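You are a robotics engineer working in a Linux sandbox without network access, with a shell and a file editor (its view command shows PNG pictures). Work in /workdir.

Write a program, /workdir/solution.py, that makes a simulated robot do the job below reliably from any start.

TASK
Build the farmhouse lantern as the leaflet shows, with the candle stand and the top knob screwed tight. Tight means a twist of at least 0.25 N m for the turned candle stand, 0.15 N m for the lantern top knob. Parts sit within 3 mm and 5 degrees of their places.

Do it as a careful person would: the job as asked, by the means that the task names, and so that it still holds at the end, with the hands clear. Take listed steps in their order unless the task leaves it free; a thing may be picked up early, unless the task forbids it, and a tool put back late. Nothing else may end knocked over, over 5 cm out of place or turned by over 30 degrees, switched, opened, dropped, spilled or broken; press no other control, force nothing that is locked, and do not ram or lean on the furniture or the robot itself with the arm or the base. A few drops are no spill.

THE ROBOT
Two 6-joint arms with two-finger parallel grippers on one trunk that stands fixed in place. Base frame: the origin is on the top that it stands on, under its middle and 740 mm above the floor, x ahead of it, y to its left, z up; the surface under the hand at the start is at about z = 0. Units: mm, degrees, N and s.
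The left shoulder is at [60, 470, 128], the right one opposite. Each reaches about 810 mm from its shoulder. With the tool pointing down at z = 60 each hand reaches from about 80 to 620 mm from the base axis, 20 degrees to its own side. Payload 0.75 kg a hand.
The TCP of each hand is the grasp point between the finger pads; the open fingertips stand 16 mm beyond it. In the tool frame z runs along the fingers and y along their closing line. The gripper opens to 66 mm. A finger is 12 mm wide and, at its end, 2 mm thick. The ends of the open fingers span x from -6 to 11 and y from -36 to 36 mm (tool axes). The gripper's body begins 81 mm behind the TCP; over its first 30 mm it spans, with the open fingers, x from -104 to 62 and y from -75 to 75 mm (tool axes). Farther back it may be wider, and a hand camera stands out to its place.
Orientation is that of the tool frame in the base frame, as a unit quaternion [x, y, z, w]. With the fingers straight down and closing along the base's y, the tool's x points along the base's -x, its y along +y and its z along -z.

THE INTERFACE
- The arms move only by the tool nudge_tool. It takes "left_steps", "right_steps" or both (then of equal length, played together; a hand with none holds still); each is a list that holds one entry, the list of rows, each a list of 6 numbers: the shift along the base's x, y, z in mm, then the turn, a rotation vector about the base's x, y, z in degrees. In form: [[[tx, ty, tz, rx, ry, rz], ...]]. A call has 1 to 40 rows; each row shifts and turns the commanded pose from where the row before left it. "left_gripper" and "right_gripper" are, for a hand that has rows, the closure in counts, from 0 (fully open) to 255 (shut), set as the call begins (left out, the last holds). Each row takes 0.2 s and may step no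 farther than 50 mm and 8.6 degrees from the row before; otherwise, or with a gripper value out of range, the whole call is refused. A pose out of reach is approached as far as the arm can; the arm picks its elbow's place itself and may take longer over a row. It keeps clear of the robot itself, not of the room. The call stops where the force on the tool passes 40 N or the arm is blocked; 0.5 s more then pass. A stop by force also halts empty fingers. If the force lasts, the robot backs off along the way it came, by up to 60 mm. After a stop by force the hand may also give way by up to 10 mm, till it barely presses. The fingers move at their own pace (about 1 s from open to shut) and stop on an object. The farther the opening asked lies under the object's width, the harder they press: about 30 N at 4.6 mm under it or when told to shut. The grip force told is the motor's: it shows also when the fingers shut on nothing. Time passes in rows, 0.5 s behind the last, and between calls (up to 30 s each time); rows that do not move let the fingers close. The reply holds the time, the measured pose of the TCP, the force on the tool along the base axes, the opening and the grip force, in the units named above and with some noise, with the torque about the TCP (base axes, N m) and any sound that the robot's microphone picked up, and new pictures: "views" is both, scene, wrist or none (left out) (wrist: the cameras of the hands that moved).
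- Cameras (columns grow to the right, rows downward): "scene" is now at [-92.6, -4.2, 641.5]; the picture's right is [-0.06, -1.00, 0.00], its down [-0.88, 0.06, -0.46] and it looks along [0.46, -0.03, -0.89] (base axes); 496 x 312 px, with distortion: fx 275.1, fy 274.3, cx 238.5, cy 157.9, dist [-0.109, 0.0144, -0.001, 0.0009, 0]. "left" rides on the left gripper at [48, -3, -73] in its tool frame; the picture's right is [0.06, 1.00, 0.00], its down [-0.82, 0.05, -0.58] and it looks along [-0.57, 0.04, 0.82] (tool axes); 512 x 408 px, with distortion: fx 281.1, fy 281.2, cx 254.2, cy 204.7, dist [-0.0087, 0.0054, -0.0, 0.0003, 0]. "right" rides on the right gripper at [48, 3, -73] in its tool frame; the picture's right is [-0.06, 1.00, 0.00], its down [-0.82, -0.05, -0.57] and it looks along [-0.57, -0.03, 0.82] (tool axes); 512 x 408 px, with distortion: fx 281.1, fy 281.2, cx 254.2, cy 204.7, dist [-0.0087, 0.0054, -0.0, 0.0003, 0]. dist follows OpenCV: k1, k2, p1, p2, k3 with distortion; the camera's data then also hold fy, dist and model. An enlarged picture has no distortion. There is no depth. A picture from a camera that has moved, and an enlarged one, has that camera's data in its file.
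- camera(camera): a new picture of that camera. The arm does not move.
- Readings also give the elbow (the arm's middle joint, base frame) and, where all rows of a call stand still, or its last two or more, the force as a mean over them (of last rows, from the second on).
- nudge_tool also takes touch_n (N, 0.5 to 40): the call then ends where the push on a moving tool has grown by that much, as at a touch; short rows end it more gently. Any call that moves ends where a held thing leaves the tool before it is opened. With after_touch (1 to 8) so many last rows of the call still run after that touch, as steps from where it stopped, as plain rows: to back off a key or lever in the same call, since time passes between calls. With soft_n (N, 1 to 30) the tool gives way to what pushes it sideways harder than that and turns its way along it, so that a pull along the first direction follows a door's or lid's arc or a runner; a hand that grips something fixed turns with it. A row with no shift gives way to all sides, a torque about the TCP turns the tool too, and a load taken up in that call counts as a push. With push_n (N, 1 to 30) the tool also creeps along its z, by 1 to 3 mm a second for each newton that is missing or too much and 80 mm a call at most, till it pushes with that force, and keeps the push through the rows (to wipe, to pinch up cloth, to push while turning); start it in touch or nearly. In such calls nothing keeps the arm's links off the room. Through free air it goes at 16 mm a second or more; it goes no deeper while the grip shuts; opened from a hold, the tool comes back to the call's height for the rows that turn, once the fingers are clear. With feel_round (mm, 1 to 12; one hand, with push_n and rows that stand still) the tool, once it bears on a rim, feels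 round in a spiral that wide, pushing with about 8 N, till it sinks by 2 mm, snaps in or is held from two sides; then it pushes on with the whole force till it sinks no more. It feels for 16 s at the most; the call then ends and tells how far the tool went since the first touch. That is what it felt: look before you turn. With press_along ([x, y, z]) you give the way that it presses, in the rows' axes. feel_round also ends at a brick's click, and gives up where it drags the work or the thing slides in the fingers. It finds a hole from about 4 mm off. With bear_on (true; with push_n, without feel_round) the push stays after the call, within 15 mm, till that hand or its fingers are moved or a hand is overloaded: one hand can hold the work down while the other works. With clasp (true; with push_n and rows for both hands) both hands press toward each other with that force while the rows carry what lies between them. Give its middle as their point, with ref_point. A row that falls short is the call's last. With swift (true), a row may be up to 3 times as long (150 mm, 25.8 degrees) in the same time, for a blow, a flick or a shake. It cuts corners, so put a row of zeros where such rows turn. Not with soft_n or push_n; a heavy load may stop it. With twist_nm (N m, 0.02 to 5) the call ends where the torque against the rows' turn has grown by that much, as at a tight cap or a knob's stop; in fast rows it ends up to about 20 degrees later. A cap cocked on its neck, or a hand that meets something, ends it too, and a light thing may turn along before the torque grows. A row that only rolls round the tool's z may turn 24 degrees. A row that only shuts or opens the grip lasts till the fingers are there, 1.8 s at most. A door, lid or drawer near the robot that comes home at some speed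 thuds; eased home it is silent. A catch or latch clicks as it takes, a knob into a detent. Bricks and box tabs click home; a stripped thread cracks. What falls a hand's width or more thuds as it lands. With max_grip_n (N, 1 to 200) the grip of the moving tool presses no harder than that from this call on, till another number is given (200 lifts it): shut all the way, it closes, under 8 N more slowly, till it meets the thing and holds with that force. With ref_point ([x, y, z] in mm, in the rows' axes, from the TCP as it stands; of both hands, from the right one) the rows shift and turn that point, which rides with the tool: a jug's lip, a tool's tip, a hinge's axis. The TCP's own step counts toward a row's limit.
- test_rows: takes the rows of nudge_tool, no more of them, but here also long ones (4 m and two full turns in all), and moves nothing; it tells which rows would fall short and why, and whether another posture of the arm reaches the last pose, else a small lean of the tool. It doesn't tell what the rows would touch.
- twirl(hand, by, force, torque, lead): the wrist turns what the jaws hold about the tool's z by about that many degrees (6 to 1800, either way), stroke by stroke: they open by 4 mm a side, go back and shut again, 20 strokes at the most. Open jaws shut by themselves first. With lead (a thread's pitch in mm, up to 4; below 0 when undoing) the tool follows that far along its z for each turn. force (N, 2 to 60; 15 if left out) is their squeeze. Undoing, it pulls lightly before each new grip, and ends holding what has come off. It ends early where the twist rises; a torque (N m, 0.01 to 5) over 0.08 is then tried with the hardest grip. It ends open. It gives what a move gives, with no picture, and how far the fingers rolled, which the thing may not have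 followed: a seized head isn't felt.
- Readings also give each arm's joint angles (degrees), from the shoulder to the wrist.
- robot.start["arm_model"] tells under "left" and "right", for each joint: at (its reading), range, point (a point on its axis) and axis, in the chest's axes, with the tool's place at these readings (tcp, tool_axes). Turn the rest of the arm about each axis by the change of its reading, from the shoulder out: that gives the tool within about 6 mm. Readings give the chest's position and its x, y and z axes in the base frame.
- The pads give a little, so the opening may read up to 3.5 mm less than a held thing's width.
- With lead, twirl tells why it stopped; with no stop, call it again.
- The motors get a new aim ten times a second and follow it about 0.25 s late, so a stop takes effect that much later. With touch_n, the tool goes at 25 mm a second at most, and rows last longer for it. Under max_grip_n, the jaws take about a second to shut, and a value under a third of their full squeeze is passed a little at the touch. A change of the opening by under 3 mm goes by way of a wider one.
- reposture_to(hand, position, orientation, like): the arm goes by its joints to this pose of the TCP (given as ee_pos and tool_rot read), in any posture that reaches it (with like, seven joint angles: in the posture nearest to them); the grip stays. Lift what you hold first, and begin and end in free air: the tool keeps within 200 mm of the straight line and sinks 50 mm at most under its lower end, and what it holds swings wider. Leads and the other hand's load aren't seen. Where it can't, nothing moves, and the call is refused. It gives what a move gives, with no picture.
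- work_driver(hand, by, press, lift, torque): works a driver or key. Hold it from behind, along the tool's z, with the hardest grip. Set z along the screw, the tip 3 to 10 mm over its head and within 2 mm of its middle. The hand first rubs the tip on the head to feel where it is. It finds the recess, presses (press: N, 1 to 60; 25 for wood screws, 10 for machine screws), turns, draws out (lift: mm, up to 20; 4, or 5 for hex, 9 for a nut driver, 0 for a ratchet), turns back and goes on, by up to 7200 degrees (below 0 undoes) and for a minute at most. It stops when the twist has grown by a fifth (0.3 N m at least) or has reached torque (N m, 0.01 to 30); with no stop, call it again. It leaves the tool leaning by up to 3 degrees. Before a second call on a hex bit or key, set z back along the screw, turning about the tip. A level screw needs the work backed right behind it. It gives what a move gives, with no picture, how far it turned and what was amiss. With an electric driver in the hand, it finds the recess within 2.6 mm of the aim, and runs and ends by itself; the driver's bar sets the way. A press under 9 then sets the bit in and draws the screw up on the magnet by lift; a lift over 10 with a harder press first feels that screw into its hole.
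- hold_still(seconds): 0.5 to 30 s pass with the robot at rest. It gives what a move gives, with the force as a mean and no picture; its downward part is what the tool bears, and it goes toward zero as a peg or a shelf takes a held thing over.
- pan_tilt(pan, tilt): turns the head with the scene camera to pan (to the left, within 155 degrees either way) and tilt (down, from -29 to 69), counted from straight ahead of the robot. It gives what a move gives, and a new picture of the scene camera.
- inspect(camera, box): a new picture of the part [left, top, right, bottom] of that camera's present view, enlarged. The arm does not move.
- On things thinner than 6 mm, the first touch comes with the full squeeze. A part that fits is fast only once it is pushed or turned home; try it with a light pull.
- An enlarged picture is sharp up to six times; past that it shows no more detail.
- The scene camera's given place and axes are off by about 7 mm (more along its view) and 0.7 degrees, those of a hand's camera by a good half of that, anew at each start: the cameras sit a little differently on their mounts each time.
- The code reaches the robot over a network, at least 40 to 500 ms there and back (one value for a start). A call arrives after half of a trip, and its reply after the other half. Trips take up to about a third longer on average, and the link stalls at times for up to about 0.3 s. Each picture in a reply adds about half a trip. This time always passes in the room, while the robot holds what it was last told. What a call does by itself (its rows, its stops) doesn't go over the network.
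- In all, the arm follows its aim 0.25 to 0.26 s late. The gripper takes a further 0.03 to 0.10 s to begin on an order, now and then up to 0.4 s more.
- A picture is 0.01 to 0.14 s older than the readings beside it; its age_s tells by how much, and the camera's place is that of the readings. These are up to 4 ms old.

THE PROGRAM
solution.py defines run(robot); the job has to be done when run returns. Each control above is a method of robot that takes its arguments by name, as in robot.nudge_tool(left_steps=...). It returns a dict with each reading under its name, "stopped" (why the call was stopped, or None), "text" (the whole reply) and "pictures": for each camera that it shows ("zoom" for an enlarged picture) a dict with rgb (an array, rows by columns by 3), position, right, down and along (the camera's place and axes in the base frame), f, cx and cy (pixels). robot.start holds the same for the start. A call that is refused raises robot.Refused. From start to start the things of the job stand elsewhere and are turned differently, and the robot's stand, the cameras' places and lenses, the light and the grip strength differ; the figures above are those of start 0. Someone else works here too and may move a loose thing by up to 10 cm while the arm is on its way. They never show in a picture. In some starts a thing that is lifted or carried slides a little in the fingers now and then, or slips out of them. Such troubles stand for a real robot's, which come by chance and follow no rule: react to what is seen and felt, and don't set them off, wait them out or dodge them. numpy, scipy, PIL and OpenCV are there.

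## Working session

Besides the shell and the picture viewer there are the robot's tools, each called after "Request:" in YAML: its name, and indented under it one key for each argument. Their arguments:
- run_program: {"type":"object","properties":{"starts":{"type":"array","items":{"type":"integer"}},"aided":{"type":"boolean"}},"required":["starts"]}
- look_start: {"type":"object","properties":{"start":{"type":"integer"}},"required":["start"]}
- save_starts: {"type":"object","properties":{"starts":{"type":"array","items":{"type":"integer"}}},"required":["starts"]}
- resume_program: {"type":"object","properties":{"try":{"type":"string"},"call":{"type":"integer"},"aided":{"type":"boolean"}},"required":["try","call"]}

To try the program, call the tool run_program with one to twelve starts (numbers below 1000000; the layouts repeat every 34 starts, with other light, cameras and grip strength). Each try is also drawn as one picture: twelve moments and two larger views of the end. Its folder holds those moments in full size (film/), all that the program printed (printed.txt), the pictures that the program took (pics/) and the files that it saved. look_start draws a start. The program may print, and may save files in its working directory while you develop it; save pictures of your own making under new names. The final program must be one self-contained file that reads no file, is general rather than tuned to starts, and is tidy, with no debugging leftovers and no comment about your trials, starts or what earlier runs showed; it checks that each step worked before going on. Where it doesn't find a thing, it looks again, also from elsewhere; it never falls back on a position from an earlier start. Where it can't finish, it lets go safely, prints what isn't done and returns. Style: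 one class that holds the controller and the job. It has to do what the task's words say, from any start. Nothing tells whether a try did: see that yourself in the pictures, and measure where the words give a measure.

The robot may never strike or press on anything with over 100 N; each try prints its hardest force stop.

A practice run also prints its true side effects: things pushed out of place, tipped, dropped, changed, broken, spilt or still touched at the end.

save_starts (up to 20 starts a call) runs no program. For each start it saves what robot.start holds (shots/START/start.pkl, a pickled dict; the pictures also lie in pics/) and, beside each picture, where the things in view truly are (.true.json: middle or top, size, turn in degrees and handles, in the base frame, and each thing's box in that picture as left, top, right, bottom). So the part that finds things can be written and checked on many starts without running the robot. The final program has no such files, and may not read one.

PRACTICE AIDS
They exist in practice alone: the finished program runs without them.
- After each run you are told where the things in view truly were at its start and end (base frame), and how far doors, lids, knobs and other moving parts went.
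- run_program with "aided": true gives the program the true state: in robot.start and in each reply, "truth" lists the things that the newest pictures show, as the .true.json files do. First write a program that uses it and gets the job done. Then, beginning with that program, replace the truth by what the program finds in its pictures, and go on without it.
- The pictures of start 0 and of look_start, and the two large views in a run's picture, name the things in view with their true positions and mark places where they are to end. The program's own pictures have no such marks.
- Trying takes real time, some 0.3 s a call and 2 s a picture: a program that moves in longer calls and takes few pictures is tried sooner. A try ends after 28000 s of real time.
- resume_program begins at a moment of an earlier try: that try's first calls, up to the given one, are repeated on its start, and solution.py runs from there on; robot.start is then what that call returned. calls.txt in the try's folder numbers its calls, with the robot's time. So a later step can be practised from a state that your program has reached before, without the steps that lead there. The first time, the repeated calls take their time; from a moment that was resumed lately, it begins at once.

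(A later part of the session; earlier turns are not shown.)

View /workdir/pics/all.png

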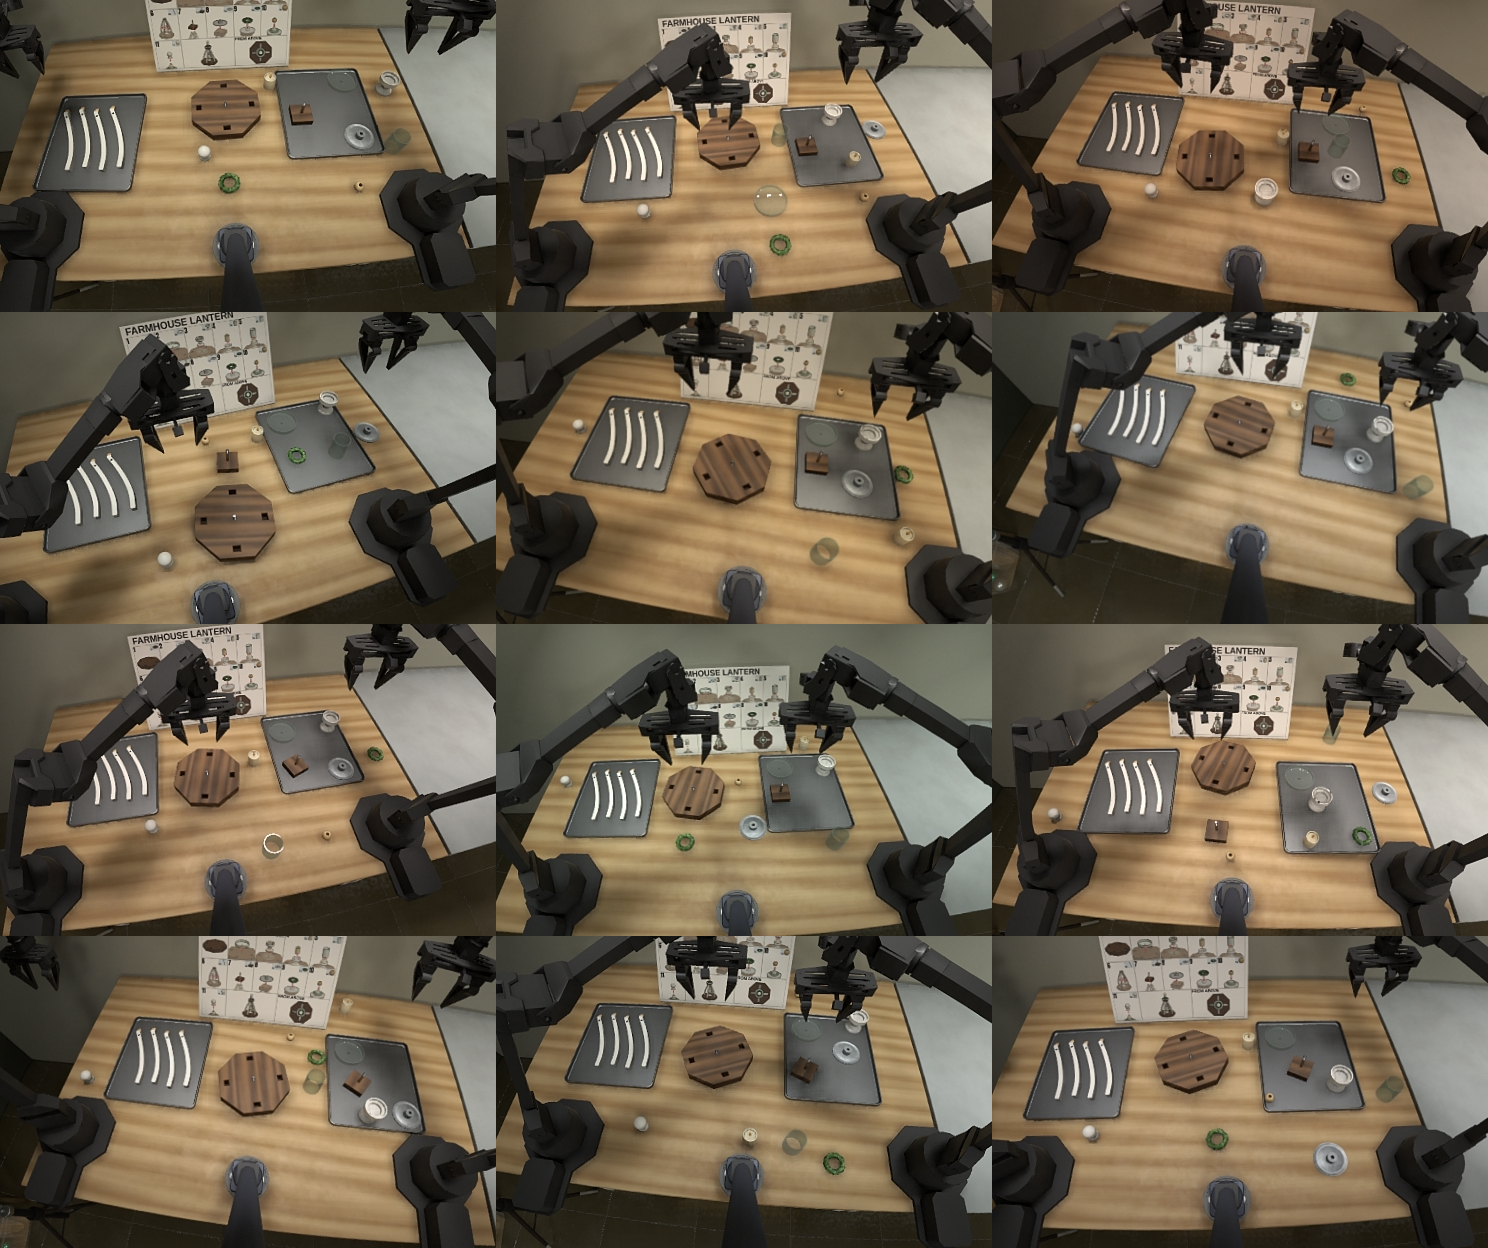

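```bash
cd /workdir; mkdir -p dev; cat > dev/base.py <<'E'
import numpy as np, pickle, os, time
from scipy.spatial.transform import Rotation as Rot
def Rv(v): return Rot.from_rotvec(np.radians(v)).as_matrix()
def rv(R): return np.degrees(Rot.from_matrix(R).as_rotvec())
DOWN=np.diag([-1.,1,-1])
def tool(az=0,tilt=0,roll=0):
    "az: heading of the fingers' lean, tilt from straight down, roll about the tool z"
    return Rv([0,0,az])@Rv([0,-tilt,0])@DOWN@Rv([0,0,roll])
class Dev:
    def __init__(s,robot):
        s.r=robot; s.last=robot.start; s.log=[]; s.cmd={}
        for h in('left','right'): s.cmd[h]=s.pose(h)
    def pose(s,h):
        return np.array(s.last[h+'_ee_pos'],float),Rot.from_quat(s.last[h+'_tool_rot']).as_matrix()
    def call(s,name,tag='',**k):
        t=time.time()
        r=getattr(s.r,name)(**k)
        if 'left_ee_pos' in r: s.last=r
        s.log.append((name,tag,k,r))
        return r
    def rows(s,a,b,step=25,turn=6):
        d=b[0]-a[0]; w=rv(b[1]@a[1].T)
        n=int(max(1,np.ceil(np.linalg.norm(d)/step),np.ceil(np.linalg.norm(w)/turn)))
        return [list(map(float,np.r_[d,w]/n))]*n
    def go(s,h,p,R=None,step=25,turn=6,grip=None,still=0,tag='',frm='meas',**k):
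        a=s.pose(h) if frm=='meas' else s.cmd[h]
        R=a[1] if R is None else R
        rows=s.rows(a,(np.array(p,float),R),step,turn)+[[0.]*6]*still
        if grip is not None: k[h+'_gripper']=int(grip)
        while len(rows)>40:
            s.call('nudge_tool',**{h+'_steps':[rows[:40]]}); rows=rows[40:]
        r=s.call('nudge_tool',tag,**{h+'_steps':[rows]},**k)
        s.cmd[h]=(np.array(p,float),R)
        s.show(h,tag)
        return r
    def show(s,h,tag=''):
        r=s.last; p,R=s.pose(h)
        print(len(s.log),tag,h,'t',r['time_s'],'p',p,'err',(p-s.cmd[h][0]).round(1),rv(R@s.cmd[h][1].T).round(1),'F',r[h+'_contact_force'],'T',r[h+'_torque'],'w',r[h+'_grip_width'],r[h+'_gripper_force'],r['stopped'] or '', '|'.join(l for l in r['text'].split('\n') if not l.startswith(('left_','right_','time_s','chest','head'))))
    def zoom(s,cam,pic,P,half,tag=''):
        d=np.array(P,float)-pic['position']; z=d@pic['along']
        x,y=d@pic['right']/z,d@pic['down']/z; k=pic['dist']; r2=x*x+y*y; g=1+k[0]*r2+k[1]*r2*r2
        u=pic['cx']+pic['f']*x*g; v=pic['cy']+pic['f']*y*g; H,W=pic['rgb'].shape[:2]
        hh=half*pic['f']/z; hw=hh*W/H
        u=np.clip(u,hw,W-hw); v=np.clip(v,hh,H-hh)
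        return s.call('inspect',tag,camera=cam,box=[float(u-hw),float(v-hh),float(u+hw),float(v+hh)])
    def save(s,name='log.pkl'):
        pickle.dump((s.r.start,s.log),open(name,'wb'))
E
cat > solution.py <<'E'
import sys,os,time
sys.path.insert(0,'/workdir/dev')
print(os.getcwd(),os.listdir('.'),os.path.exists('/workdir/dev/base.py'))
from base import *
def run(robot):
    d=Dev(robot); t0=time.time()
    print([m for m in dir(robot) if not m.startswith('_')])
    # zero rows: does the command persist?
    for i in range(3):
        d.call('nudge_tool',right_steps=[[[0]*6]]); d.show('right','zero')
    d.go('right',[300,-250,200],DOWN,frm='cmd',tag='big')
    for i in range(3):
        d.call('nudge_tool',right_steps=[[[0]*6]]); d.show('right','zero')
    for ax in range(3):
        for sg in (1,1,1,1,1,1,-1,-1,-1,-1,-1,-1):
            p=d.cmd['right'][0].copy(); p[ax]+=sg
            d.go('right',p,DOWN,frm='cmd',tag='small%d'%ax)
    print(time.time()-t0)
    d.go('right',[300,-250,100],DOWN,frm='cmd',tag='big',still=3)
    d.go('right',[300,-350,200],DOWN,frm='cmd',tag='big',still=3)
    d.go('right',[400,-250,200],DOWN,frm='cmd',tag='big',still=3)
    d.go('right',[250,-100,200],tool(60,45),frm='cmd',tag='big',still=3)
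    print(time.time()-t0)
    r=d.call('pan_tilt',pan=-20,tilt=50)
    d.zoom('scene',r['pictures']['scene'],[230,-150,250],130)
    print(time.time()-t0)
    print(robot.test_rows(right_steps=[[[600,0,0,0,0,0]]]))
    d.save()
E
```

```text
(no output)
```

Request:
run_program:
  starts: [0]
  aided: true

```text
start 0: the program ran to its end; ended at 59 s after 50 calls; force stops 0; side effects: none; picture: runs/003_start0/film.png
truly, at the start (base frame, mm): lantern floor middle [384.0, 6.0, 22.0], turned -89.0 degrees; small glass dish middle [473.0, -357.0, 12.0], turned 169.0 degrees; flameless votive middle [471.0, -130.0, 29.0], turned 153.0 degrees; glass chimney middle [237.0, -446.0, 31.0], turned -175.0 degrees; lantern rib middle [317.0, 451.0, 13.0], turned -93.0 degrees; lantern rib middle [323.0, 403.0, 13.0], turned -93.0 degrees; lantern rib middle [312.0, 357.0, 13.0], turned -93.0 degrees; lantern rib middle [318.0, 310.0, 13.0], turned -93.0 degrees; lantern crown block middle [350.0, -205.0, 38.0], turned -90.0 degrees; tin lantern roof middle [273.0, -359.0, 13.0], turned 0.0 degrees; boxwood ring middle [160.0, 7.0, 7.0], turned -77.0 degrees; large spacer bead middle [126.0, -317.0, 10.0], turned -116.0 degrees; turned candle stand middle [441.0, -489.0, 27.0], turned -111.0 degrees; lantern top knob middle [242.0, 66.0, 20.0], turned 127.0 degrees; lantern rib tray middle [314.0, 380.0, 7.0], turned -93.0 degrees; lantern parts tray middle [370.0, -285.0, 7.0], turned -90.0 degrees
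truly, at the end (base frame, mm): lantern floor middle [384.0, 6.0, 22.0], turned -89.0 degrees; small glass dish middle [473.0, -357.0, 12.0], turned 169.0 degrees; flameless votive middle [471.0, -130.0, 29.0], turned 153.0 degrees; glass chimney middle [237.0, -446.0, 31.0], turned -175.0 degrees; lantern rib middle [317.0, 451.0, 13.0], turned -93.0 degrees; lantern rib middle [323.0, 403.0, 13.0], turned -93.0 degrees; lantern rib middle [312.0, 357.0, 13.0], turned -93.0 degrees; lantern rib middle [318.0, 310.0, 13.0], turned -93.0 degrees; lantern crown block middle [350.0, -205.0, 38.0], turned -90.0 degrees; tin lantern roof middle [273.0, -359.0, 13.0], turned 0.0 degrees; boxwood ring middle [160.0, 7.0, 7.0], turned -77.0 degrees; large spacer bead middle [126.0, -317.0, 10.0], turned -116.0 degrees; lantern top knob middle [242.0, 66.0, 20.0], turned 127.0 degrees; lantern rib tray middle [314.0, 380.0, 7.0], turned -93.0 degrees; lantern parts tray middle [370.0, -285.0, 7.0], turned -90.0 degrees; lantern leaflet middle [647.0, 7.0, 133.0], turned -90.0 degrees
no clear posture reaches the last pose from here)', 'right hand would fall short': 'row 1 (row 1: the arm is stretched; short by 209.0 mm and 0.0 degrees; no clear posture reaches the last pose from here)', 'truth': [{'name': 'lantern floor', 'centre': [384.0, 6.0, 22.0], 'size': [190.0, 190.0, 43.0], 'yaw': -89.0, 'tilt': 0, 'foot_top_z': [0.0, 43.0]}, {'name': 'small glass dish', 'centre': [473.0, -357.0, 12.0], 'size': [92.0, 92.0, 16.0], 'yaw': 169.0, 'tilt': 0, 'foot_top_z': [4.0, 20.0]}, {'name': 'flameless votive', 'centre': [471.0, -130.0, 29.0], 'size': [34.0, 34.0, 57.0], 'yaw': 153.0, 'tilt': 0, 'foot_top_z': [0.0, 57.0]}, {'name': 'glass chimney', 'centre': [237.0, -446.0, 31.0], 'size':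 [49.0, 49.0, 62.0], 'yaw': -175.0, 'tilt': 0, 'foot_top_z': [0.0, 62.0]}, {'name': 'lantern rib', 'centre': [317.0, 451.0, 13.0], 'size': [69.0, 17.0, 200.0], 'yaw': -93.0, 'tilt': 90, 'foot_top_z': [4.0, 21.0]}, {'name': 'lantern rib', 'centre': [323.0, 403.0, 13.0], 'size': [69.0, 17.0, 200.0], 'yaw': -93.0, 'tilt': 90, 'foot_top_z': [4.0, 21.0]}, {'name': 'lantern rib', 'centre': [312.0, 357.0, 13.0], 'size': [69.0, 17.0, 200.0], 'yaw': -93.0, 'tilt': 90, 'foot_top_z': [4.0, 21.0]}, {'name': 'lantern rib', 'centre': [318.0, 310.0, 13.0], 'size': [69.0, 17.0, 200.0], 'yaw': -93.0, 'tilt': 90, 'foot_top_z': [4.0, 21.0]}, {'name': 'lantern crown block', 'centre': [350.0, -205.0, 38.0], 'size': [58.0, 58.0, 68.0], 'yaw': -90.0, 'tilt': 0, 'foot_top_z': [4.0, 72.0]}, {'name': 'tin lantern roof', 'centre': [273.0, -359.0, 13.0], 'size': [83.0, 83.0, 18.0], 'yaw': 0.0, 'tilt': 0, 'foot_top_z': [4.0, 22.0]}, {'name': 'boxwood ring', 'centre': [160.0, 7.0, 7.0], 'size': [56.0, 53.0, 14.0], 'yaw': -77.0, 'tilt': 0, 'foot_top_z': [0.0, 14.0]}, {'name': 'large spacer bead', 'centre': [126.0, -317.0, 10.0], 'size': [25.0, 25.0, 20.0], 'yaw': -116.0, 'tilt': 0, 'foot_top_z': [0.0, 20.0]}, {'name': 'turned candle stand', 'centre': [441.0, -489.0, 27.0], 'size': [58.0, 58.0, 54.0], 'yaw': -111.0, 'tilt': 0, 'foot_top_z': [0.0, 54.0]}, {'name': 'lantern top knob', 'centre': [242.0, 66.0, 20.0], 'size': [32.0, 32.0, 40.0], 'yaw': 127.0, 'tilt': 0, 'foot_top_z': [0.0, 40.0]}, {'name': 'lantern rib tray', 'centre': [314.0, 380.0, 7.0], 'size': [270.0, 310.0, 14.0], 'yaw': -93.0, 'tilt': 0, 'foot_top_z': [0.0, 14.0]}, {'name': 'lantern parts tray', 'centre': [370.0, -285.0, 7.0], 'size': [270.0, 310.0, 14.0], 'yaw': -90.0, 'tilt': 0, 'foot_top_z': [0.0, 14.0]}], 'pictures': {}}
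```

```bash
cd /workdir; cut -c1-230 runs/003_start0/printed.txt | sed 's/right t/t/' | awk 'NR<24 || NR>44'; ls runs/003_start0 runs/003_start0/pics
```

```text
/workdir/runs/003_start0 ['.link', 'solution.py', 'printed.txt', 'pics'] True
['Refused', 'start']
1 zero t 0.9 p [ 292.6 -384.5  307.7] err [-0.1  0.3  0. ] [0.1 0.1 0.1] F [-0.1, 0.0, -0.3] T [-0.03, 0.0, 0.02] w 65.7 0.1  right joints allow a turn about the tool's z of: [150.0, -190.0]
2 zero t 1.9 p [ 292.6 -384.5  307.7] err [-0.1  0.3  0. ] [0.1 0.1 0.1] F [-0.9, 0.5, 0.5] T [-0.06, 0.0, -0.02] w 65.7 0.0  right joints allow a turn about the tool's z of: [150.0, -190.0]
3 zero t 2.9 p [ 292.6 -384.5  307.7] err [-0.1  0.3  0. ] [ 0.1  0.1 -0. ] F [-0.3, 0.7, -0.1] T [-0.06, -0.01, -0.03] w 65.7 0.1  right joints allow a turn about the tool's z of: [150.0, -190.0]
4 big t 5.1 p [ 300.2 -250.8  203.2] err [ 0.2 -0.8  3.2] [ 0.1 -0.2  0. ] F [0.5, -0.5, 2.5] T [-0.11, 0.08, 0.02] w 65.7 0.0  right joints allow a turn about the tool's z of: [130.0, -210.0]
5 zero t 6.2 p [ 300.  -250.6  202.5] err [ 0.  -0.6  2.5] [ 0.1 -0.2 -0.1] F [-0.4, -1.0, 1.5] T [-0.08, 0.14, 0.01] w 65.7 0.1  right joints allow a turn about the tool's z of: [130.0, -210.0]
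6 zero t 7.2 p [ 300.  -250.6  202.3] err [ 0.  -0.6  2.3] [ 0.1 -0.1 -0.1] F [-0.4, 0.0, 1.2] T [-0.05, 0.09, -0.01] w 65.7 0.0  right joints allow a turn about the tool's z of: [130.0, -210.0]
7 zero t 8.2 p [ 299.9 -250.7  202.1] err [-0.1 -0.7  2.1] [ 0.1 -0.1 -0.1] F [-0.5, -0.2, 2.3] T [-0.07, 0.05, 0.01] w 65.7 0.0  right joints allow a turn about the tool's z of: [130.0, -210.0]
8 small0 t 9.2 p [ 300.  -250.8  201.8] err [-1.  -0.8  1.8] [ 0.1 -0.1 -0.1] F [-0.2, 0.5, 1.4] T [-0.09, 0.06, 0.02] w 65.7 0.1  right joints allow a turn about the tool's z of: [130.0, -210.0]
9 small0 t 10.2 p [ 300.1 -250.6  200.7] err [-1.9 -0.6  0.7] [-0.1  0.  -0.1] F [-1.4, -1.6, 1.2] T [-0.04, 0.05, 0.03] w 65.7 0.1  right joints allow a turn about the tool's z of: [130.0, -210.0]
10 small0 t 11.2 p [ 300.2 -250.1  199.1] err [-2.8 -0.1 -0.9] [-0.3  0.3 -0.1] F [-3.6, -3.1, -0.6] T [-0.06, 0.06, -0.01] w 65.7 0.0  right joints allow a turn about the tool's z of: [130.0, -210.0]
11 small0 t 12.2 p [ 300.4 -250.1  199.1] err [-3.6 -0.1 -0.9] [-0.3  0.3 -0.1] F [-2.5, -2.9, -0.5] T [-0.04, 0.04, -0.01] w 65.7 0.1  right joints allow a turn about the tool's z of: [130.0, -210.0]
12 small0 t 13.2 p [ 301.6 -250.9  198.6] err [-3.4 -0.9 -1.4] [-0.3  0.3 -0.2] F [-2.9, -2.1, -1.2] T [-0.07, 0.06, 0.0] w 65.7 0.1  right joints allow a turn about the tool's z of: [130.0, -210.0]
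13 small0 t 14.2 p [ 302.2 -251.2  197.8] err [-3.8 -1.2 -2.2] [-0.5  0.5 -0.2] F [-3.9, -2.2, -1.9] T [-0.04, 0.04, -0.03] w 65.7 0.0  right joints allow a turn about the tool's z of: [130.0, -210.0]
14 small0 t 15.3 p [ 302.4 -251.1  198. ] err [-2.6 -1.1 -2. ] [-0.5  0.5 -0.2] F [-3.1, -2.6, -2.4] T [0.02, 0.02, -0.03] w 65.7 0.0  right joints allow a turn about the tool's z of: [130.0, -210.0]
15 small0 t 16.3 p [ 302.5 -251.   198.1] err [-1.5 -1.  -1.9] [-0.3  0.3 -0.2] F [-1.1, -1.1, -0.5] T [-0.07, 0.07, 0.02] w 65.7 0.1  right joints allow a turn about the tool's z of: [130.0, -210.0]
16 small0 t 17.2 p [ 302.5 -250.9  198.2] err [-0.5 -0.9 -1.8] [-0.3  0.3 -0.2] F [0.7, 0.5, 0.3] T [-0.06, 0.12, -0.03] w 65.7 0.1  right joints allow a turn about the tool's z of: [130.0, -210.0]
17 small0 t 18.3 p [ 302.5 -250.9  198.1] err [ 0.5 -0.9 -1.9] [-0.3  0.3 -0.2] F [1.7, 1.5, 1.5] T [-0.1, 0.11, 0.03] w 65.7 0.1  right joints allow a turn about the tool's z of: [130.0, -210.0]
18 small0 t 19.3 p [ 301.7 -250.1  198.1] err [ 0.7 -0.1 -1.9] [-0.3  0.3 -0.2] F [2.9, 1.7, 2.4] T [-0.07, 0.09, 0.01] w 65.7 0.0  right joints allow a turn about the tool's z of: [130.0, -210.0]
19 small0 t 20.3 p [ 300.8 -249.5  197.7] err [ 0.8  0.5 -2.3] [-0.5  0.3 -0.2] F [3.6, 2.7, 2.6] T [-0.1, 0.1, -0.01] w 65.7 0.1  right joints allow a turn about the tool's z of: [130.0, -210.0]
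20 small1 t 21.3 p [ 300.5 -249.4  197.6] err [ 0.5 -0.4 -2.4] [-0.5  0.3 -0.2] F [3.1, 2.0, 1.5] T [-0.01, 0.02, 0.02] w 65.7 0.1  right joints allow a turn about the tool's z of: [130.0, -210.0]
21 small1 t 22.4 p [ 299.5 -248.7  197.2] err [-0.5 -0.7 -2.8] [-0.5  0.3 -0.2] F [0.6, 0.3, 0.6] T [0.0, 0.04, 0.01] w 65.7 0.0  right joints allow a turn about the tool's z of: [130.0, -210.0]
43 small2 t 44.9 p [ 299.8 -249.4  199.1] err [-0.2  0.6 -0.9] [-0.3  0.3 -0.2] F [2.4, 2.5, 1.8] T [-0.1, 0.1, 0.01] w 65.7 0.1  right joints allow a turn about the tool's z of: [130.0, -210.0]
18.21708869934082
44 big t 47.2 p [ 299.4 -250.2  101.9] err [-0.6 -0.2  1.9] [ 0.2 -0.2 -0.2] F [0.0, 2.0, 2.8] T [-0.08, 0.1, -0.02] w 65.7 0.0  right joints allow a turn about the tool's z of: [130.0, -210.0]
45 big t 49.8 p [ 297.8 -351.2  194.3] err [-2.2 -1.2 -5.7] [-0.5  0.9  0. ] F [0.8, 0.1, -2.6] T [0.05, -0.11, -0.01] w 65.7 0.1  right joints allow a turn about the tool's z of: [140.0, -200.0]
46 big t 52.5 p [ 397.9 -250.7  196. ] err [-2.1 -0.7 -4. ] [-0.2  0.2  0.1] F [-4.9, -3.7, -1.8] T [0.09, -0.06, 0.0] w 65.7 0.0  right joints allow a turn about the tool's z of: [140.0, -200.0]
47 big t 56.5 p [250.9 -99.6 194.3] err [ 0.9  0.4 -5.7] [-0.6  0.5  0.2] F [3.0, 4.8, 0.3] T [-0.1, 0.1, -0.01] w 65.7 0.1  right joints allow a turn about the tool's z of: [160.0, -180.0]
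22.747549772262573
24.442174673080444
{'stopped': None, 'text': 'right hand would fall short: row 1 (row 1: the arm is stretched; short by 209.0 mm and 0.0 degrees; no clear posture reaches the last pose from here)', 'right hand would fall short': 'row 1 (row 1: the a
runs/003_start0:
calls.txt
film
film.png
log.pkl
pics
printed.txt
solution.py

runs/003_start0/pics:
000_left.json
000_left.png
000_right.json
000_right.png
000_scene.json
000_scene.png
058_scene.json
058_scene.png
059_zoom.json
059_zoom.png
```

View /workdir/runs/003_start0/pics/059_zoom.png

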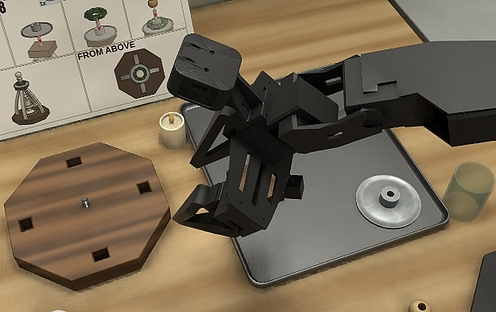

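```bash
cd /workdir; cat > dev/kin.py <<'E'
import numpy as np
from base import *
def Rx(a): a=np.radians(a);c,s=np.cos(a),np.sin(a); return np.array([[1,0,0],[0,c,-s],[0,s,c]])
def Ry(a): a=np.radians(a);c,s=np.cos(a),np.sin(a); return np.array([[c,0,s],[0,1,0],[-s,0,c]])
def Rz(a): a=np.radians(a);c,s=np.cos(a),np.sin(a); return np.array([[c,-s,0],[s,c,0],[0,0,1]])
T0=Ry(90); L1=np.hypot(60,300); L2=300.; L3=199.7; A0=np.degrees(np.arctan2(60,300))
LIM=np.array([[-175,175],[-104,70],[2,178],[-175,175],[-105,126],[-175,175]],float)
SG={'left':-1,'right':1}
def SH(h): return np.array([60,-470.*SG[h],128])
def fk(h,q,full=False):
    s=SG[h]; R=Rz(s*q[0]); e=SH(h)+R@Ry(q[1])@[60,0,300]; R=R@Ry(q[1]+q[2]-90); w=e+R[:,0]*L2
    R=R@Rx(s*q[3])@Ry(q[4])@Rx(s*q[5])@T0
    return (w+R[:,2]*L3,R,e,w) if full else (w+R[:,2]*L3,R)
def ik(h,p,R,near=None):
    s=SG[h]; w=np.array(p,float)-R[:,2]*L3-SH(h); a=np.degrees(np.arctan2(w[1],w[0])); r=np.hypot(w[0],w[1]); D=np.hypot(r,w[2])
    if D>L1+L2-3 or D<100: return None
    q2=np.degrees(np.arctan2(r,w[2])-np.arccos((L1**2+D*D-L2**2)/(2*L1*D)))-A0
    q3=180-np.degrees(np.arccos((L1**2+L2**2-D*D)/(2*L1*L2)))+A0
    M=(Rz(a)@Ry(q2+q3-90)).T@R@T0.T; out=[]
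    for f in(1,-1):
        q5=f*np.degrees(np.arccos(np.clip(M[0,0],-1,1)))
        q4=np.degrees(np.arctan2(f*M[1,0],-f*M[2,0])); q6=np.degrees(np.arctan2(f*M[0,1],f*M[0,2]))
        q=np.array([s*a,q2,q3,s*q4,q5,s*q6])
        if np.all(q>LIM[:,0]+1)and np.all(q<LIM[:,1]-1): out.append(q)
    if not out: return None
    near=np.array([0,0,90,0,80,0.]) if near is None else near
    return min(out,key=lambda q:np.abs(q-near).sum())
def joints(r,h): return np.delete(np.array(r[h+'_joint angles']),2)
CAM={'left':(np.array([48,-3,-73.]),),'right':(np.array([48,3,-73.]),)}
def camT(r,h):
    p=np.array(r[h+'_ee_pos']);R=Rot.from_quat(r[h+'_tool_rot']).as_matrix();c=r['pictures'][h]
    return R.T@(c['position']-p),R.T@np.c_[c['right'],c['down'],c['along']]
class Dev2(Dev):
    def __init__(s,robot):
        super().__init__(robot); s.q={h:ik(h,*s.cmd[h],joints(s.last,h)) for h in SG}
    def goq(s,h,q,still=0,grip=None,tag='',speed=1,**k):
        q0=s.q[h]; q=np.array(q,float)
        for n in range(1,120):
            P=[s.cmd[h]]+[fk(h,q0+(q-q0)*(i+1)/n) for i in range(n)]
            rows=[list(map(float,np.r_[b[0]-a[0],rv(b[1]@a[1].T)])) for a,b in zip(P,P[1:])]
            A=np.array(rows)
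            if np.linalg.norm(A[:,:3],axis=1).max()<35*speed and np.linalg.norm(A[:,3:],axis=1).max()<8*speed and np.abs(q-q0).max()/n<10*speed: break
        rows+=[[0.]*6]*still
        if grip is not None: k[h+'_gripper']=int(grip)
        while len(rows)>40:
            s.call('nudge_tool',**{h+'_steps':[rows[:40]]}); rows=rows[40:]
        r=s.call('nudge_tool',tag,**{h+'_steps':[rows]},**k)
        s.cmd[h]=P[-1]; s.q[h]=q; s.show(h,tag); return r
    def to(s,h,p,R,**k):
        q=ik(h,p,R,s.q[h])
        if q is None: print('unreachable',h,p); return None
        return s.goq(h,q,**k)
    def lin(s,h,p,R=None,**k):
        R=s.cmd[h][1] if R is None else R
        r=s.go(h,p,R,frm='cmd',**k)
        if r['stopped']: s.cmd[h]=s.pose(h)
        q=ik(h,*s.cmd[h],joints(s.last,h)); s.q[h]=q if q is not None else joints(s.last,h); return r
def view(h,P,dist,elev,daz=0):
    "tool pose whose camera looks at P from that elevation"
    d=np.array(P[:2])-SH(h)[:2]; az=np.degrees(np.arctan2(d[1],d[0]))+daz
    R=tool(az,90-elev-34.8); al=R@np.array([-.571,0,.821])
    return np.array(P,float)-al*dist-R@[48,0,-73],R
if __name__=='__main__':
    import pickle
    for i in range(0,17,3):
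        s=pickle.load(open(f'shots/{i}/start.pkl','rb'))
        for h in SG:
            q=joints(s,h);p,R=fk(h,q); R2=Rot.from_quat(s[h+'_tool_rot']).as_matrix()
            c=camT(s,h);pc=s['pictures'][h]
            print(i,h,(p-s[h+'_ee_pos']).round(1),rv(R@R2.T).round(1),(ik(h,s[h+'_ee_pos'],R2,q)-q).round(1),s['arm_model'][h]['point'][1],c[0].round(1),rv(c[1]).round(1),pc['f'],pc['cx'],pc['cy'],pc['rgb'].shape)
        pc=s['pictures']['scene'];print(pc['f'],pc['cx'],pc['cy'],pc['dist'],pc['rgb'].shape)
E
sed -i "s/'left_','right_','time_s'/'left','right','time_s'/" dev/base.py
PYTHONPATH=dev python3 dev/kin.py
cat > solution.py <<'E'
import sys,os,time
sys.path.insert(0,'/workdir/dev')
from kin import *
def run(robot):
    d=Dev2(robot); T={}
    for o in robot.start['truth']: T[o['name'].split()[-1]]=o
    r=d.call('pan_tilt',pan=0,tilt=58); pic=r['pictures']['scene']
    for n in('floor','dish','votive','chimney','block','roof','ring','bead','stand','knob','rib'):
        o=T[n]; d.zoom('scene',pic,o['centre'],max(o['size'])*.6,tag='scene_'+n)
    def look(h,n,P,dist,elev,half,daz=0):
        p,R=view(h,P,dist,elev,daz)
        q=ik(h,p,R,d.q[h])
        if q is None: print('no',n,elev); return
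        d.lin(h,d.cmd[h][0]+[0,0,max(0,190-d.cmd[h][0][2])])
        qq=ik(h,p+[0,0,max(0,190-p[2])],R,d.q[h])
        if qq is not None: d.goq(h,qq)
        r=d.lin(h,p,R,views='wrist',still=1,tag=f'wide_{n}_{elev}')
        d.zoom(h,r['pictures'][h],P,half,tag=f'{n}_{elev}')
    for n in('stand','dish','votive','block','floor','ring','bead','roof','chimney'):
        o=T[n]; s=max(o['size'])
        for el in ((75,35) if n not in('bead','chimney','roof') else (75,45)):
            look('right',n,o['centre'],230 if n!='floor' else 260,el,s*.6+14)
    d.to('right',[300,-450,300],DOWN)
    look('left','knob',T['knob']['centre'],220,30,35)
    look('left','knob',T['knob']['centre'],220,75,35)
    P=np.array(T['rib']['centre'])
    look('left','rib',P,260,80,120)
    look('left','ribtop',P+[90,0,0],200,80,35)
    look('left','ribfoot',P+[-90,0,0],200,80,35)
    look('left','ribtop',P+[90,0,0],200,45,35,daz=60)
    look('left','ribfoot',P+[-90,0,0],200,45,35,daz=60)
    d.save()
E
cat > dev/mont.py <<'E'
import sys,pickle,re,numpy as np,cv2
from PIL import Image
def mont(ims,out,cols=3,scale=1,labels=None):
    H=max(i.shape[0] for i in ims);W=max(i.shape[1] for i in ims); rows=(len(ims)+cols-1)//cols
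    M=np.zeros((rows*H,cols*W,3),np.uint8)
    for k,im in enumerate(ims):
        im=np.ascontiguousarray(im).copy()
        if im.ndim==2: im=np.dstack([im]*3)
        if labels: cv2.putText(im,labels[k],(4,16),0,.55,(255,255,0),1,cv2.LINE_AA)
        M[k//cols*H:k//cols*H+im.shape[0],k%cols*W:k%cols*W+im.shape[1]]=im
    if scale!=1: M=cv2.resize(M,None,fx=scale,fy=scale,interpolation=cv2.INTER_AREA if scale<1 else cv2.INTER_CUBIC)
    Image.fromarray(M).save(out)
if __name__=='__main__':
    st,log=pickle.load(open(sys.argv[1]+'/log.pkl','rb')); ims=[];lb=[]
    for i,(n,tag,k,r) in enumerate(log):
        if re.search(sys.argv[2],tag):
            for c,p in r['pictures'].items(): ims.append(p['rgb']);lb.append(f'{i} {tag}')
    mont(ims,'/workdir/pics/m.png',int(sys.argv[3]) if len(sys.argv)>3 else 3,float(sys.argv[4]) if len(sys.argv)>4 else 1,lb)
E
```

```text
0 left [0.4 0.1 0. ] [-0. -0.  0.] [ 0.  -0.1  0.1 -0.  -0.  -0. ] [60.0, 470.0, 0.0] [ 47.8  -3.4 -74.3] [-28.2 -26.4  83.5] 281.1 254.2 204.7 (408, 512, 3)
0 right [0.4 0.6 0.1] [0.1 0.1 0.1] [ 0.  -0.1  0.1 -0.1 -0.1  0.1] [60.0, -470.0, 0.0] [ 49.    2.4 -73. ] [-26.9 -28.4  90.1] 281.1 254.2 204.7 (408, 512, 3)
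275.1 238.5 157.9 [-0.109   0.0144 -0.001   0.0009  0.    ] (312, 496, 3)Traceback (most recent call last):
  File "/workdir/dev/kin.py", line 70, in <module>
    print(i,h,(p-s[h+'_ee_pos']).round(1),rv(R@R2.T).round(1),(ik(h,s[h+'_ee_pos'],R2,q)-q).round(1),s['arm_model'][h]['point'][1],c[0].round(1),rv(c[1]).round(1),pc['f'],pc['cx'],pc['cy'],pc['rgb'].shape)
                                                               ~~~~~~~~~~~~~~~~~~~~~~~~~^~
TypeError: unsupported operand type(s) for -: 'NoneType' and 'float'
```

Request:
run_program:
  starts: [0]
  aided: true

```text
start 0: the program ran to its end; ended at 139 s after 105 calls; force stops 0; side effects: none; picture: runs/004_start0/film.png
truly, at the start (base frame, mm): lantern floor middle [384.0, 6.0, 22.0], turned -89.0 degrees; small glass dish middle [473.0, -357.0, 12.0], turned 169.0 degrees; flameless votive middle [471.0, -130.0, 29.0], turned 153.0 degrees; glass chimney middle [237.0, -446.0, 31.0], turned -175.0 degrees; lantern rib middle [317.0, 451.0, 13.0], turned -93.0 degrees; lantern rib middle [323.0, 403.0, 13.0], turned -93.0 degrees; lantern rib middle [312.0, 357.0, 13.0], turned -93.0 degrees; lantern rib middle [318.0, 310.0, 13.0], turned -93.0 degrees; lantern crown block middle [350.0, -205.0, 38.0], turned -90.0 degrees; tin lantern roof middle [273.0, -359.0, 13.0], turned 0.0 degrees; boxwood ring middle [160.0, 7.0, 7.0], turned -77.0 degrees; large spacer bead middle [126.0, -317.0, 10.0], turned -116.0 degrees; turned candle stand middle [441.0, -489.0, 27.0], turned -111.0 degrees; lantern top knob middle [242.0, 66.0, 20.0], turned 127.0 degrees; lantern rib tray middle [314.0, 380.0, 7.0], turned -93.0 degrees; lantern parts tray middle [370.0, -285.0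, 7.0], turned -90.0 degrees
truly, at the end (base frame, mm): lantern floor middle [384.0, 6.0, 22.0], turned -89.0 degrees; small glass dish middle [473.0, -357.0, 12.0], turned 169.0 degrees; flameless votive middle [471.0, -130.0, 29.0], turned 153.0 degrees; glass chimney middle [237.0, -446.0, 31.0], turned -175.0 degrees; lantern rib middle [317.0, 451.0, 13.0], turned -93.0 degrees; lantern rib middle [323.0, 403.0, 13.0], turned -93.0 degrees; lantern rib middle [312.0, 357.0, 13.0], turned -93.0 degrees; lantern rib middle [318.0, 310.0, 13.0], turned -93.0 degrees; lantern crown block middle [350.0, -205.0, 38.0], turned -90.0 degrees; tin lantern roof middle [273.0, -359.0, 13.0], turned 0.0 degrees; boxwood ring middle [160.0, 7.0, 7.0], turned -77.0 degrees; large spacer bead middle [126.0, -317.0, 10.0], turned -116.0 degrees; turned candle stand middle [441.0, -489.0, 27.0], turned -111.0 degrees; lantern top knob middle [242.0, 66.0, 20.0], turned 127.0 degrees; lantern rib tray middle [314.0, 380.0, 7.0], turned -93.0 degrees; lantern parts tray middle [370.0, -285.0, 7.0], turned -90.0 degrees
 -0.4  0.2] F [1.2, -0.3, 1.5] T [0.09, 0.07, 0.03] w 65.8 0.1  
82  left t 106.2 p [193.8 176.  184.3] err [-0.5  4.2 -5.7] [ 0.5  0.1 -0.1] F [1.1, -0.3, -2.7] T [-0.09, -0.08, -0.02] w 65.8 0.0  
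83  left t 108.3 p [226.3 101.6 189.7] err [-0.7  2.3 -0.3] [-0.3 -0.2 -0. ] F [-3.4, 6.5, -2.1] T [-0.13, -0.07, 0.01] w 65.8 0.1  
84 wide_knob_75 left t 109.7 p [226.7 100.  151. ] err [-0.3  0.7  3.4] [-0.4 -0.3 -0.2] F [1.4, -1.0, 2.5] T [0.14, 0.05, 0.01] w 65.8 0.2  
86  left t 111.5 p [226.6 100.6 184.7] err [-0.4  1.3 -5.3] [ 0.6  0.1 -0.1] F [-2.4, 3.0, -2.4] T [-0.18, -0.05, -0.01] w 65.8 0.1  
87  left t 113.9 p [292.2 325.1 189.6] err [ 1.6 -1.9 -0.4] [0.3 0.1 0. ] F [4.6, -2.6, 0.5] T [0.07, 0.11, 0.04] w 65.8 0.0  
88 wide_rib_80 left t 115.1 p [291.6 325.9 183.4] err [ 1.  -1.1  0.8] [ 0.2 -0.1 -0.2] F [3.0, -3.0, 2.0] T [0.11, 0.17, 0.01] w 65.8 0.1  
90  left t 116.7 p [290.5 326.7 185.3] err [-0.1 -0.3 -4.7] [ 0.4  0.3 -0.1] F [0.0, -0.5, -2.9] T [-0.1, -0.13, 0.0] w 65.8 0.0  
91  left t 118.1 p [385.1 318.1 189.2] err [-3.1 -1.  -0.8] [-0.1 -0.1 -0.1] F [-5.5, 2.8, -3.1] T [-0.05, -0.13, 0.03] w 65.8 0.1  
92 wide_ribtop_80 left t 119.7 p [386.9 317.3 127.8] err [-1.3 -1.8  4.2] [-0.2 -0.4 -0.2] F [0.4, 0.1, 2.5] T [0.08, 0.13, 0.01] w 65.8 0.1  
94  left t 121.7 p [387.9 317.2 180.8] err [-0.3 -1.9 -9.2] [ 0.4  1.2 -0.3] F [1.5, -1.1, -3.4] T [-0.01, -0.14, 0.03] w 65.8 0.1  
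95  left t 123.7 p [214.6 324.3 191.7] err [ 2.4 -0.8  1.7] [ 0.  -0.1  0.1] F [3.5, -2.2, 2.8] T [0.11, 0.04, 0.0] w 65.8 0.1  
96 wide_ribfoot_80 left t 125.3 p [212.2 325.8 127.8] err [0.  0.7 4.2] [-0.3 -0.6 -0. ] F [0.8, 0.7, 1.8] T [0.16, 0.09, 0.02] w 65.8 0.0  
98  left t 127.3 p [211.6 326.8 189. ] err [-0.6  1.7 -1. ] [0.4 0.4 0. ] F [-0.1, -0.2, -2.9] T [-0.1, -0.05, 0.0] w 65.8 0.1  
99  left t 130.3 p [339.6 265.8 188.1] err [-2.1  2.8 -1.9] [ 1.4  0.7 -0.3] F [-2.1, 2.8, -1.4] T [0.09, 0.12, 0.03] w 65.8 0.1  
100 wide_ribtop_45 left t 132.1 p [343.  262.8  95.1] err [ 1.3 -0.2  4.1] [ 0.8 -0.1 -0.1] F [1.3, -1.7, 2.3] T [0.09, 0.16, 0.07] w 65.8 0.1  
102  left t 134.3 p [343.3 263.7 181.8] err [ 1.6  0.7 -8.2] [ 1.9  0.8 -0.1] F [0.4, -1.1, -2.3] T [-0.03, -0.14, -0.04] w 65.8 0.1  
103  left t 136.5 p [153.1 285.2 192.3] err [ 3.1 -1.8  2.3] [ 0.6 -0.6  0. ] F [0.9, -2.9, 1.2] T [-0.18, 0.04, 0.01] w 65.8 0.0  
104 wide_ribfoot_45 left t 138.3 p [150.8 288.1  97.2] err [0.8 1.1 6.2] [ 0.5 -0.9  0.1] F [0.3, 0.6, 2.5] T [0.19, 0.09, 0.09] w 65.8 0.1
```

```bash
cd /workdir; grep -E "^no|unreach" runs/004_start0/printed.txt; python3 dev/mont.py runs/004_start0 '^scene_' 3
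```

```text
no votive 75
no floor 75
```

View /workdir/pics/m.png

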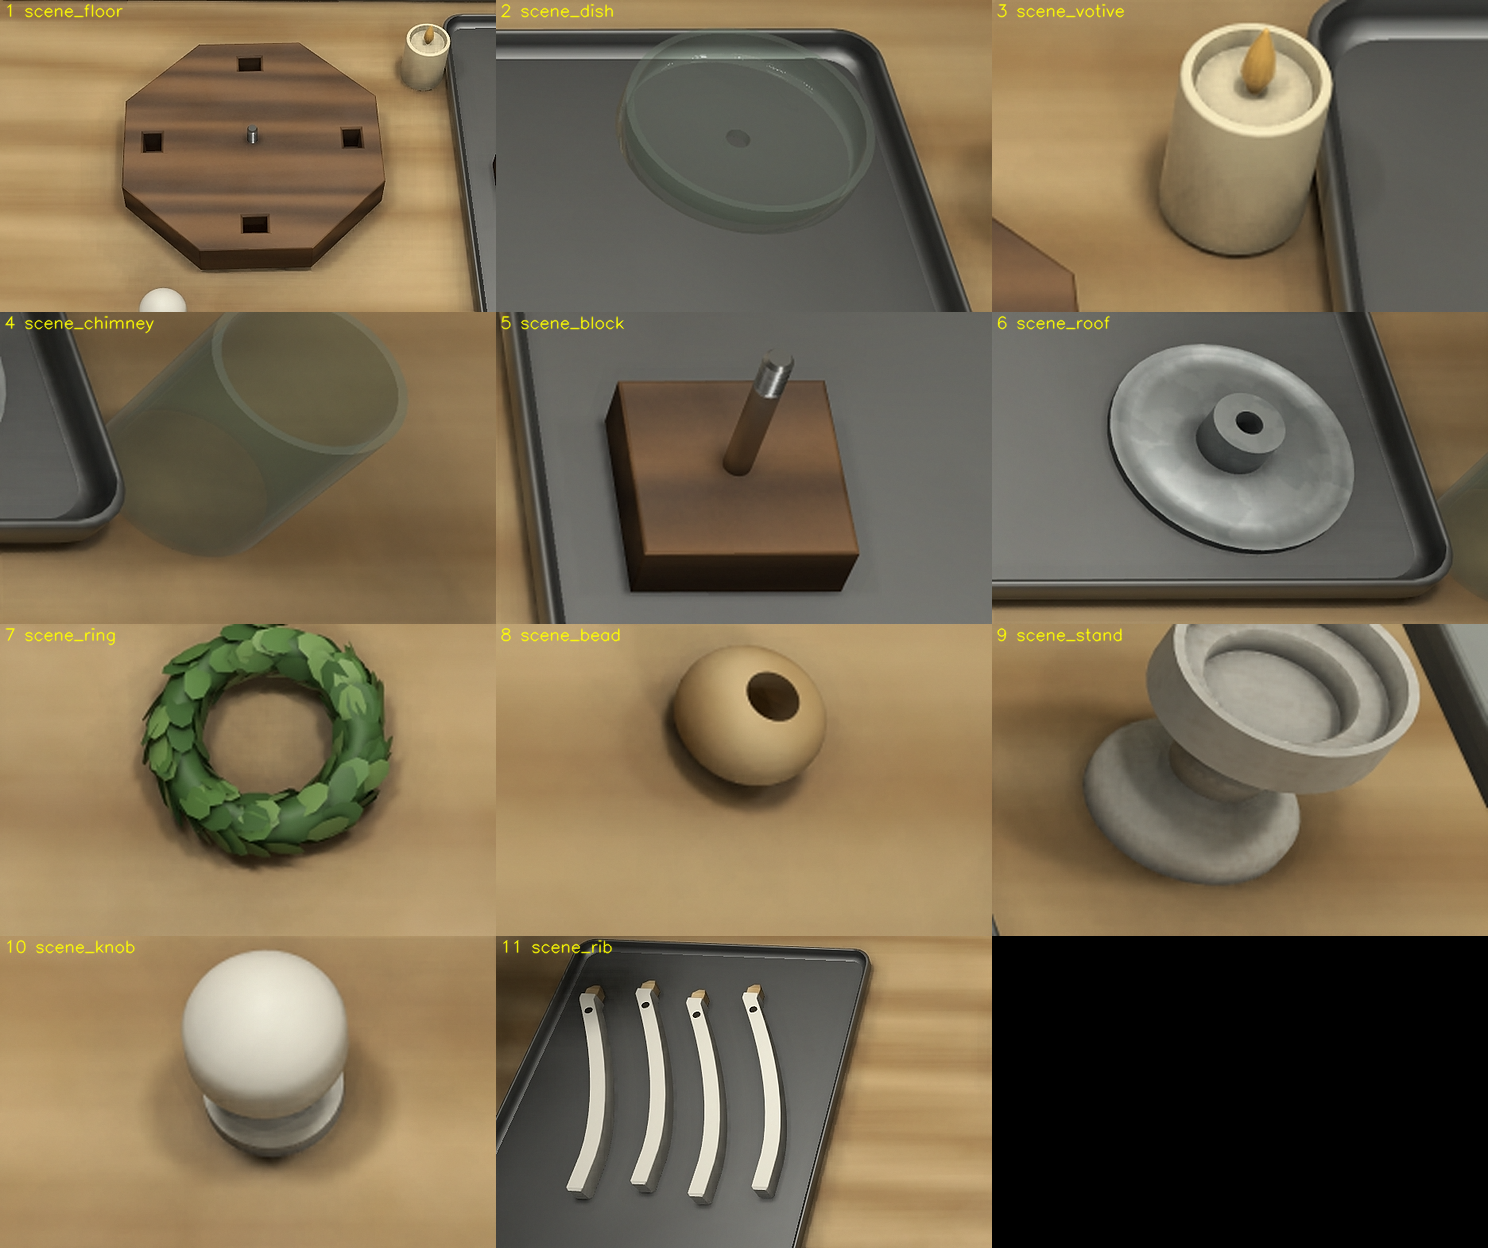

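```bash
cd /workdir; python3 dev/mont.py runs/004_start0 '^(?!scene|wide).+_\d+' 5 0.72
```

```text
(no output)
```

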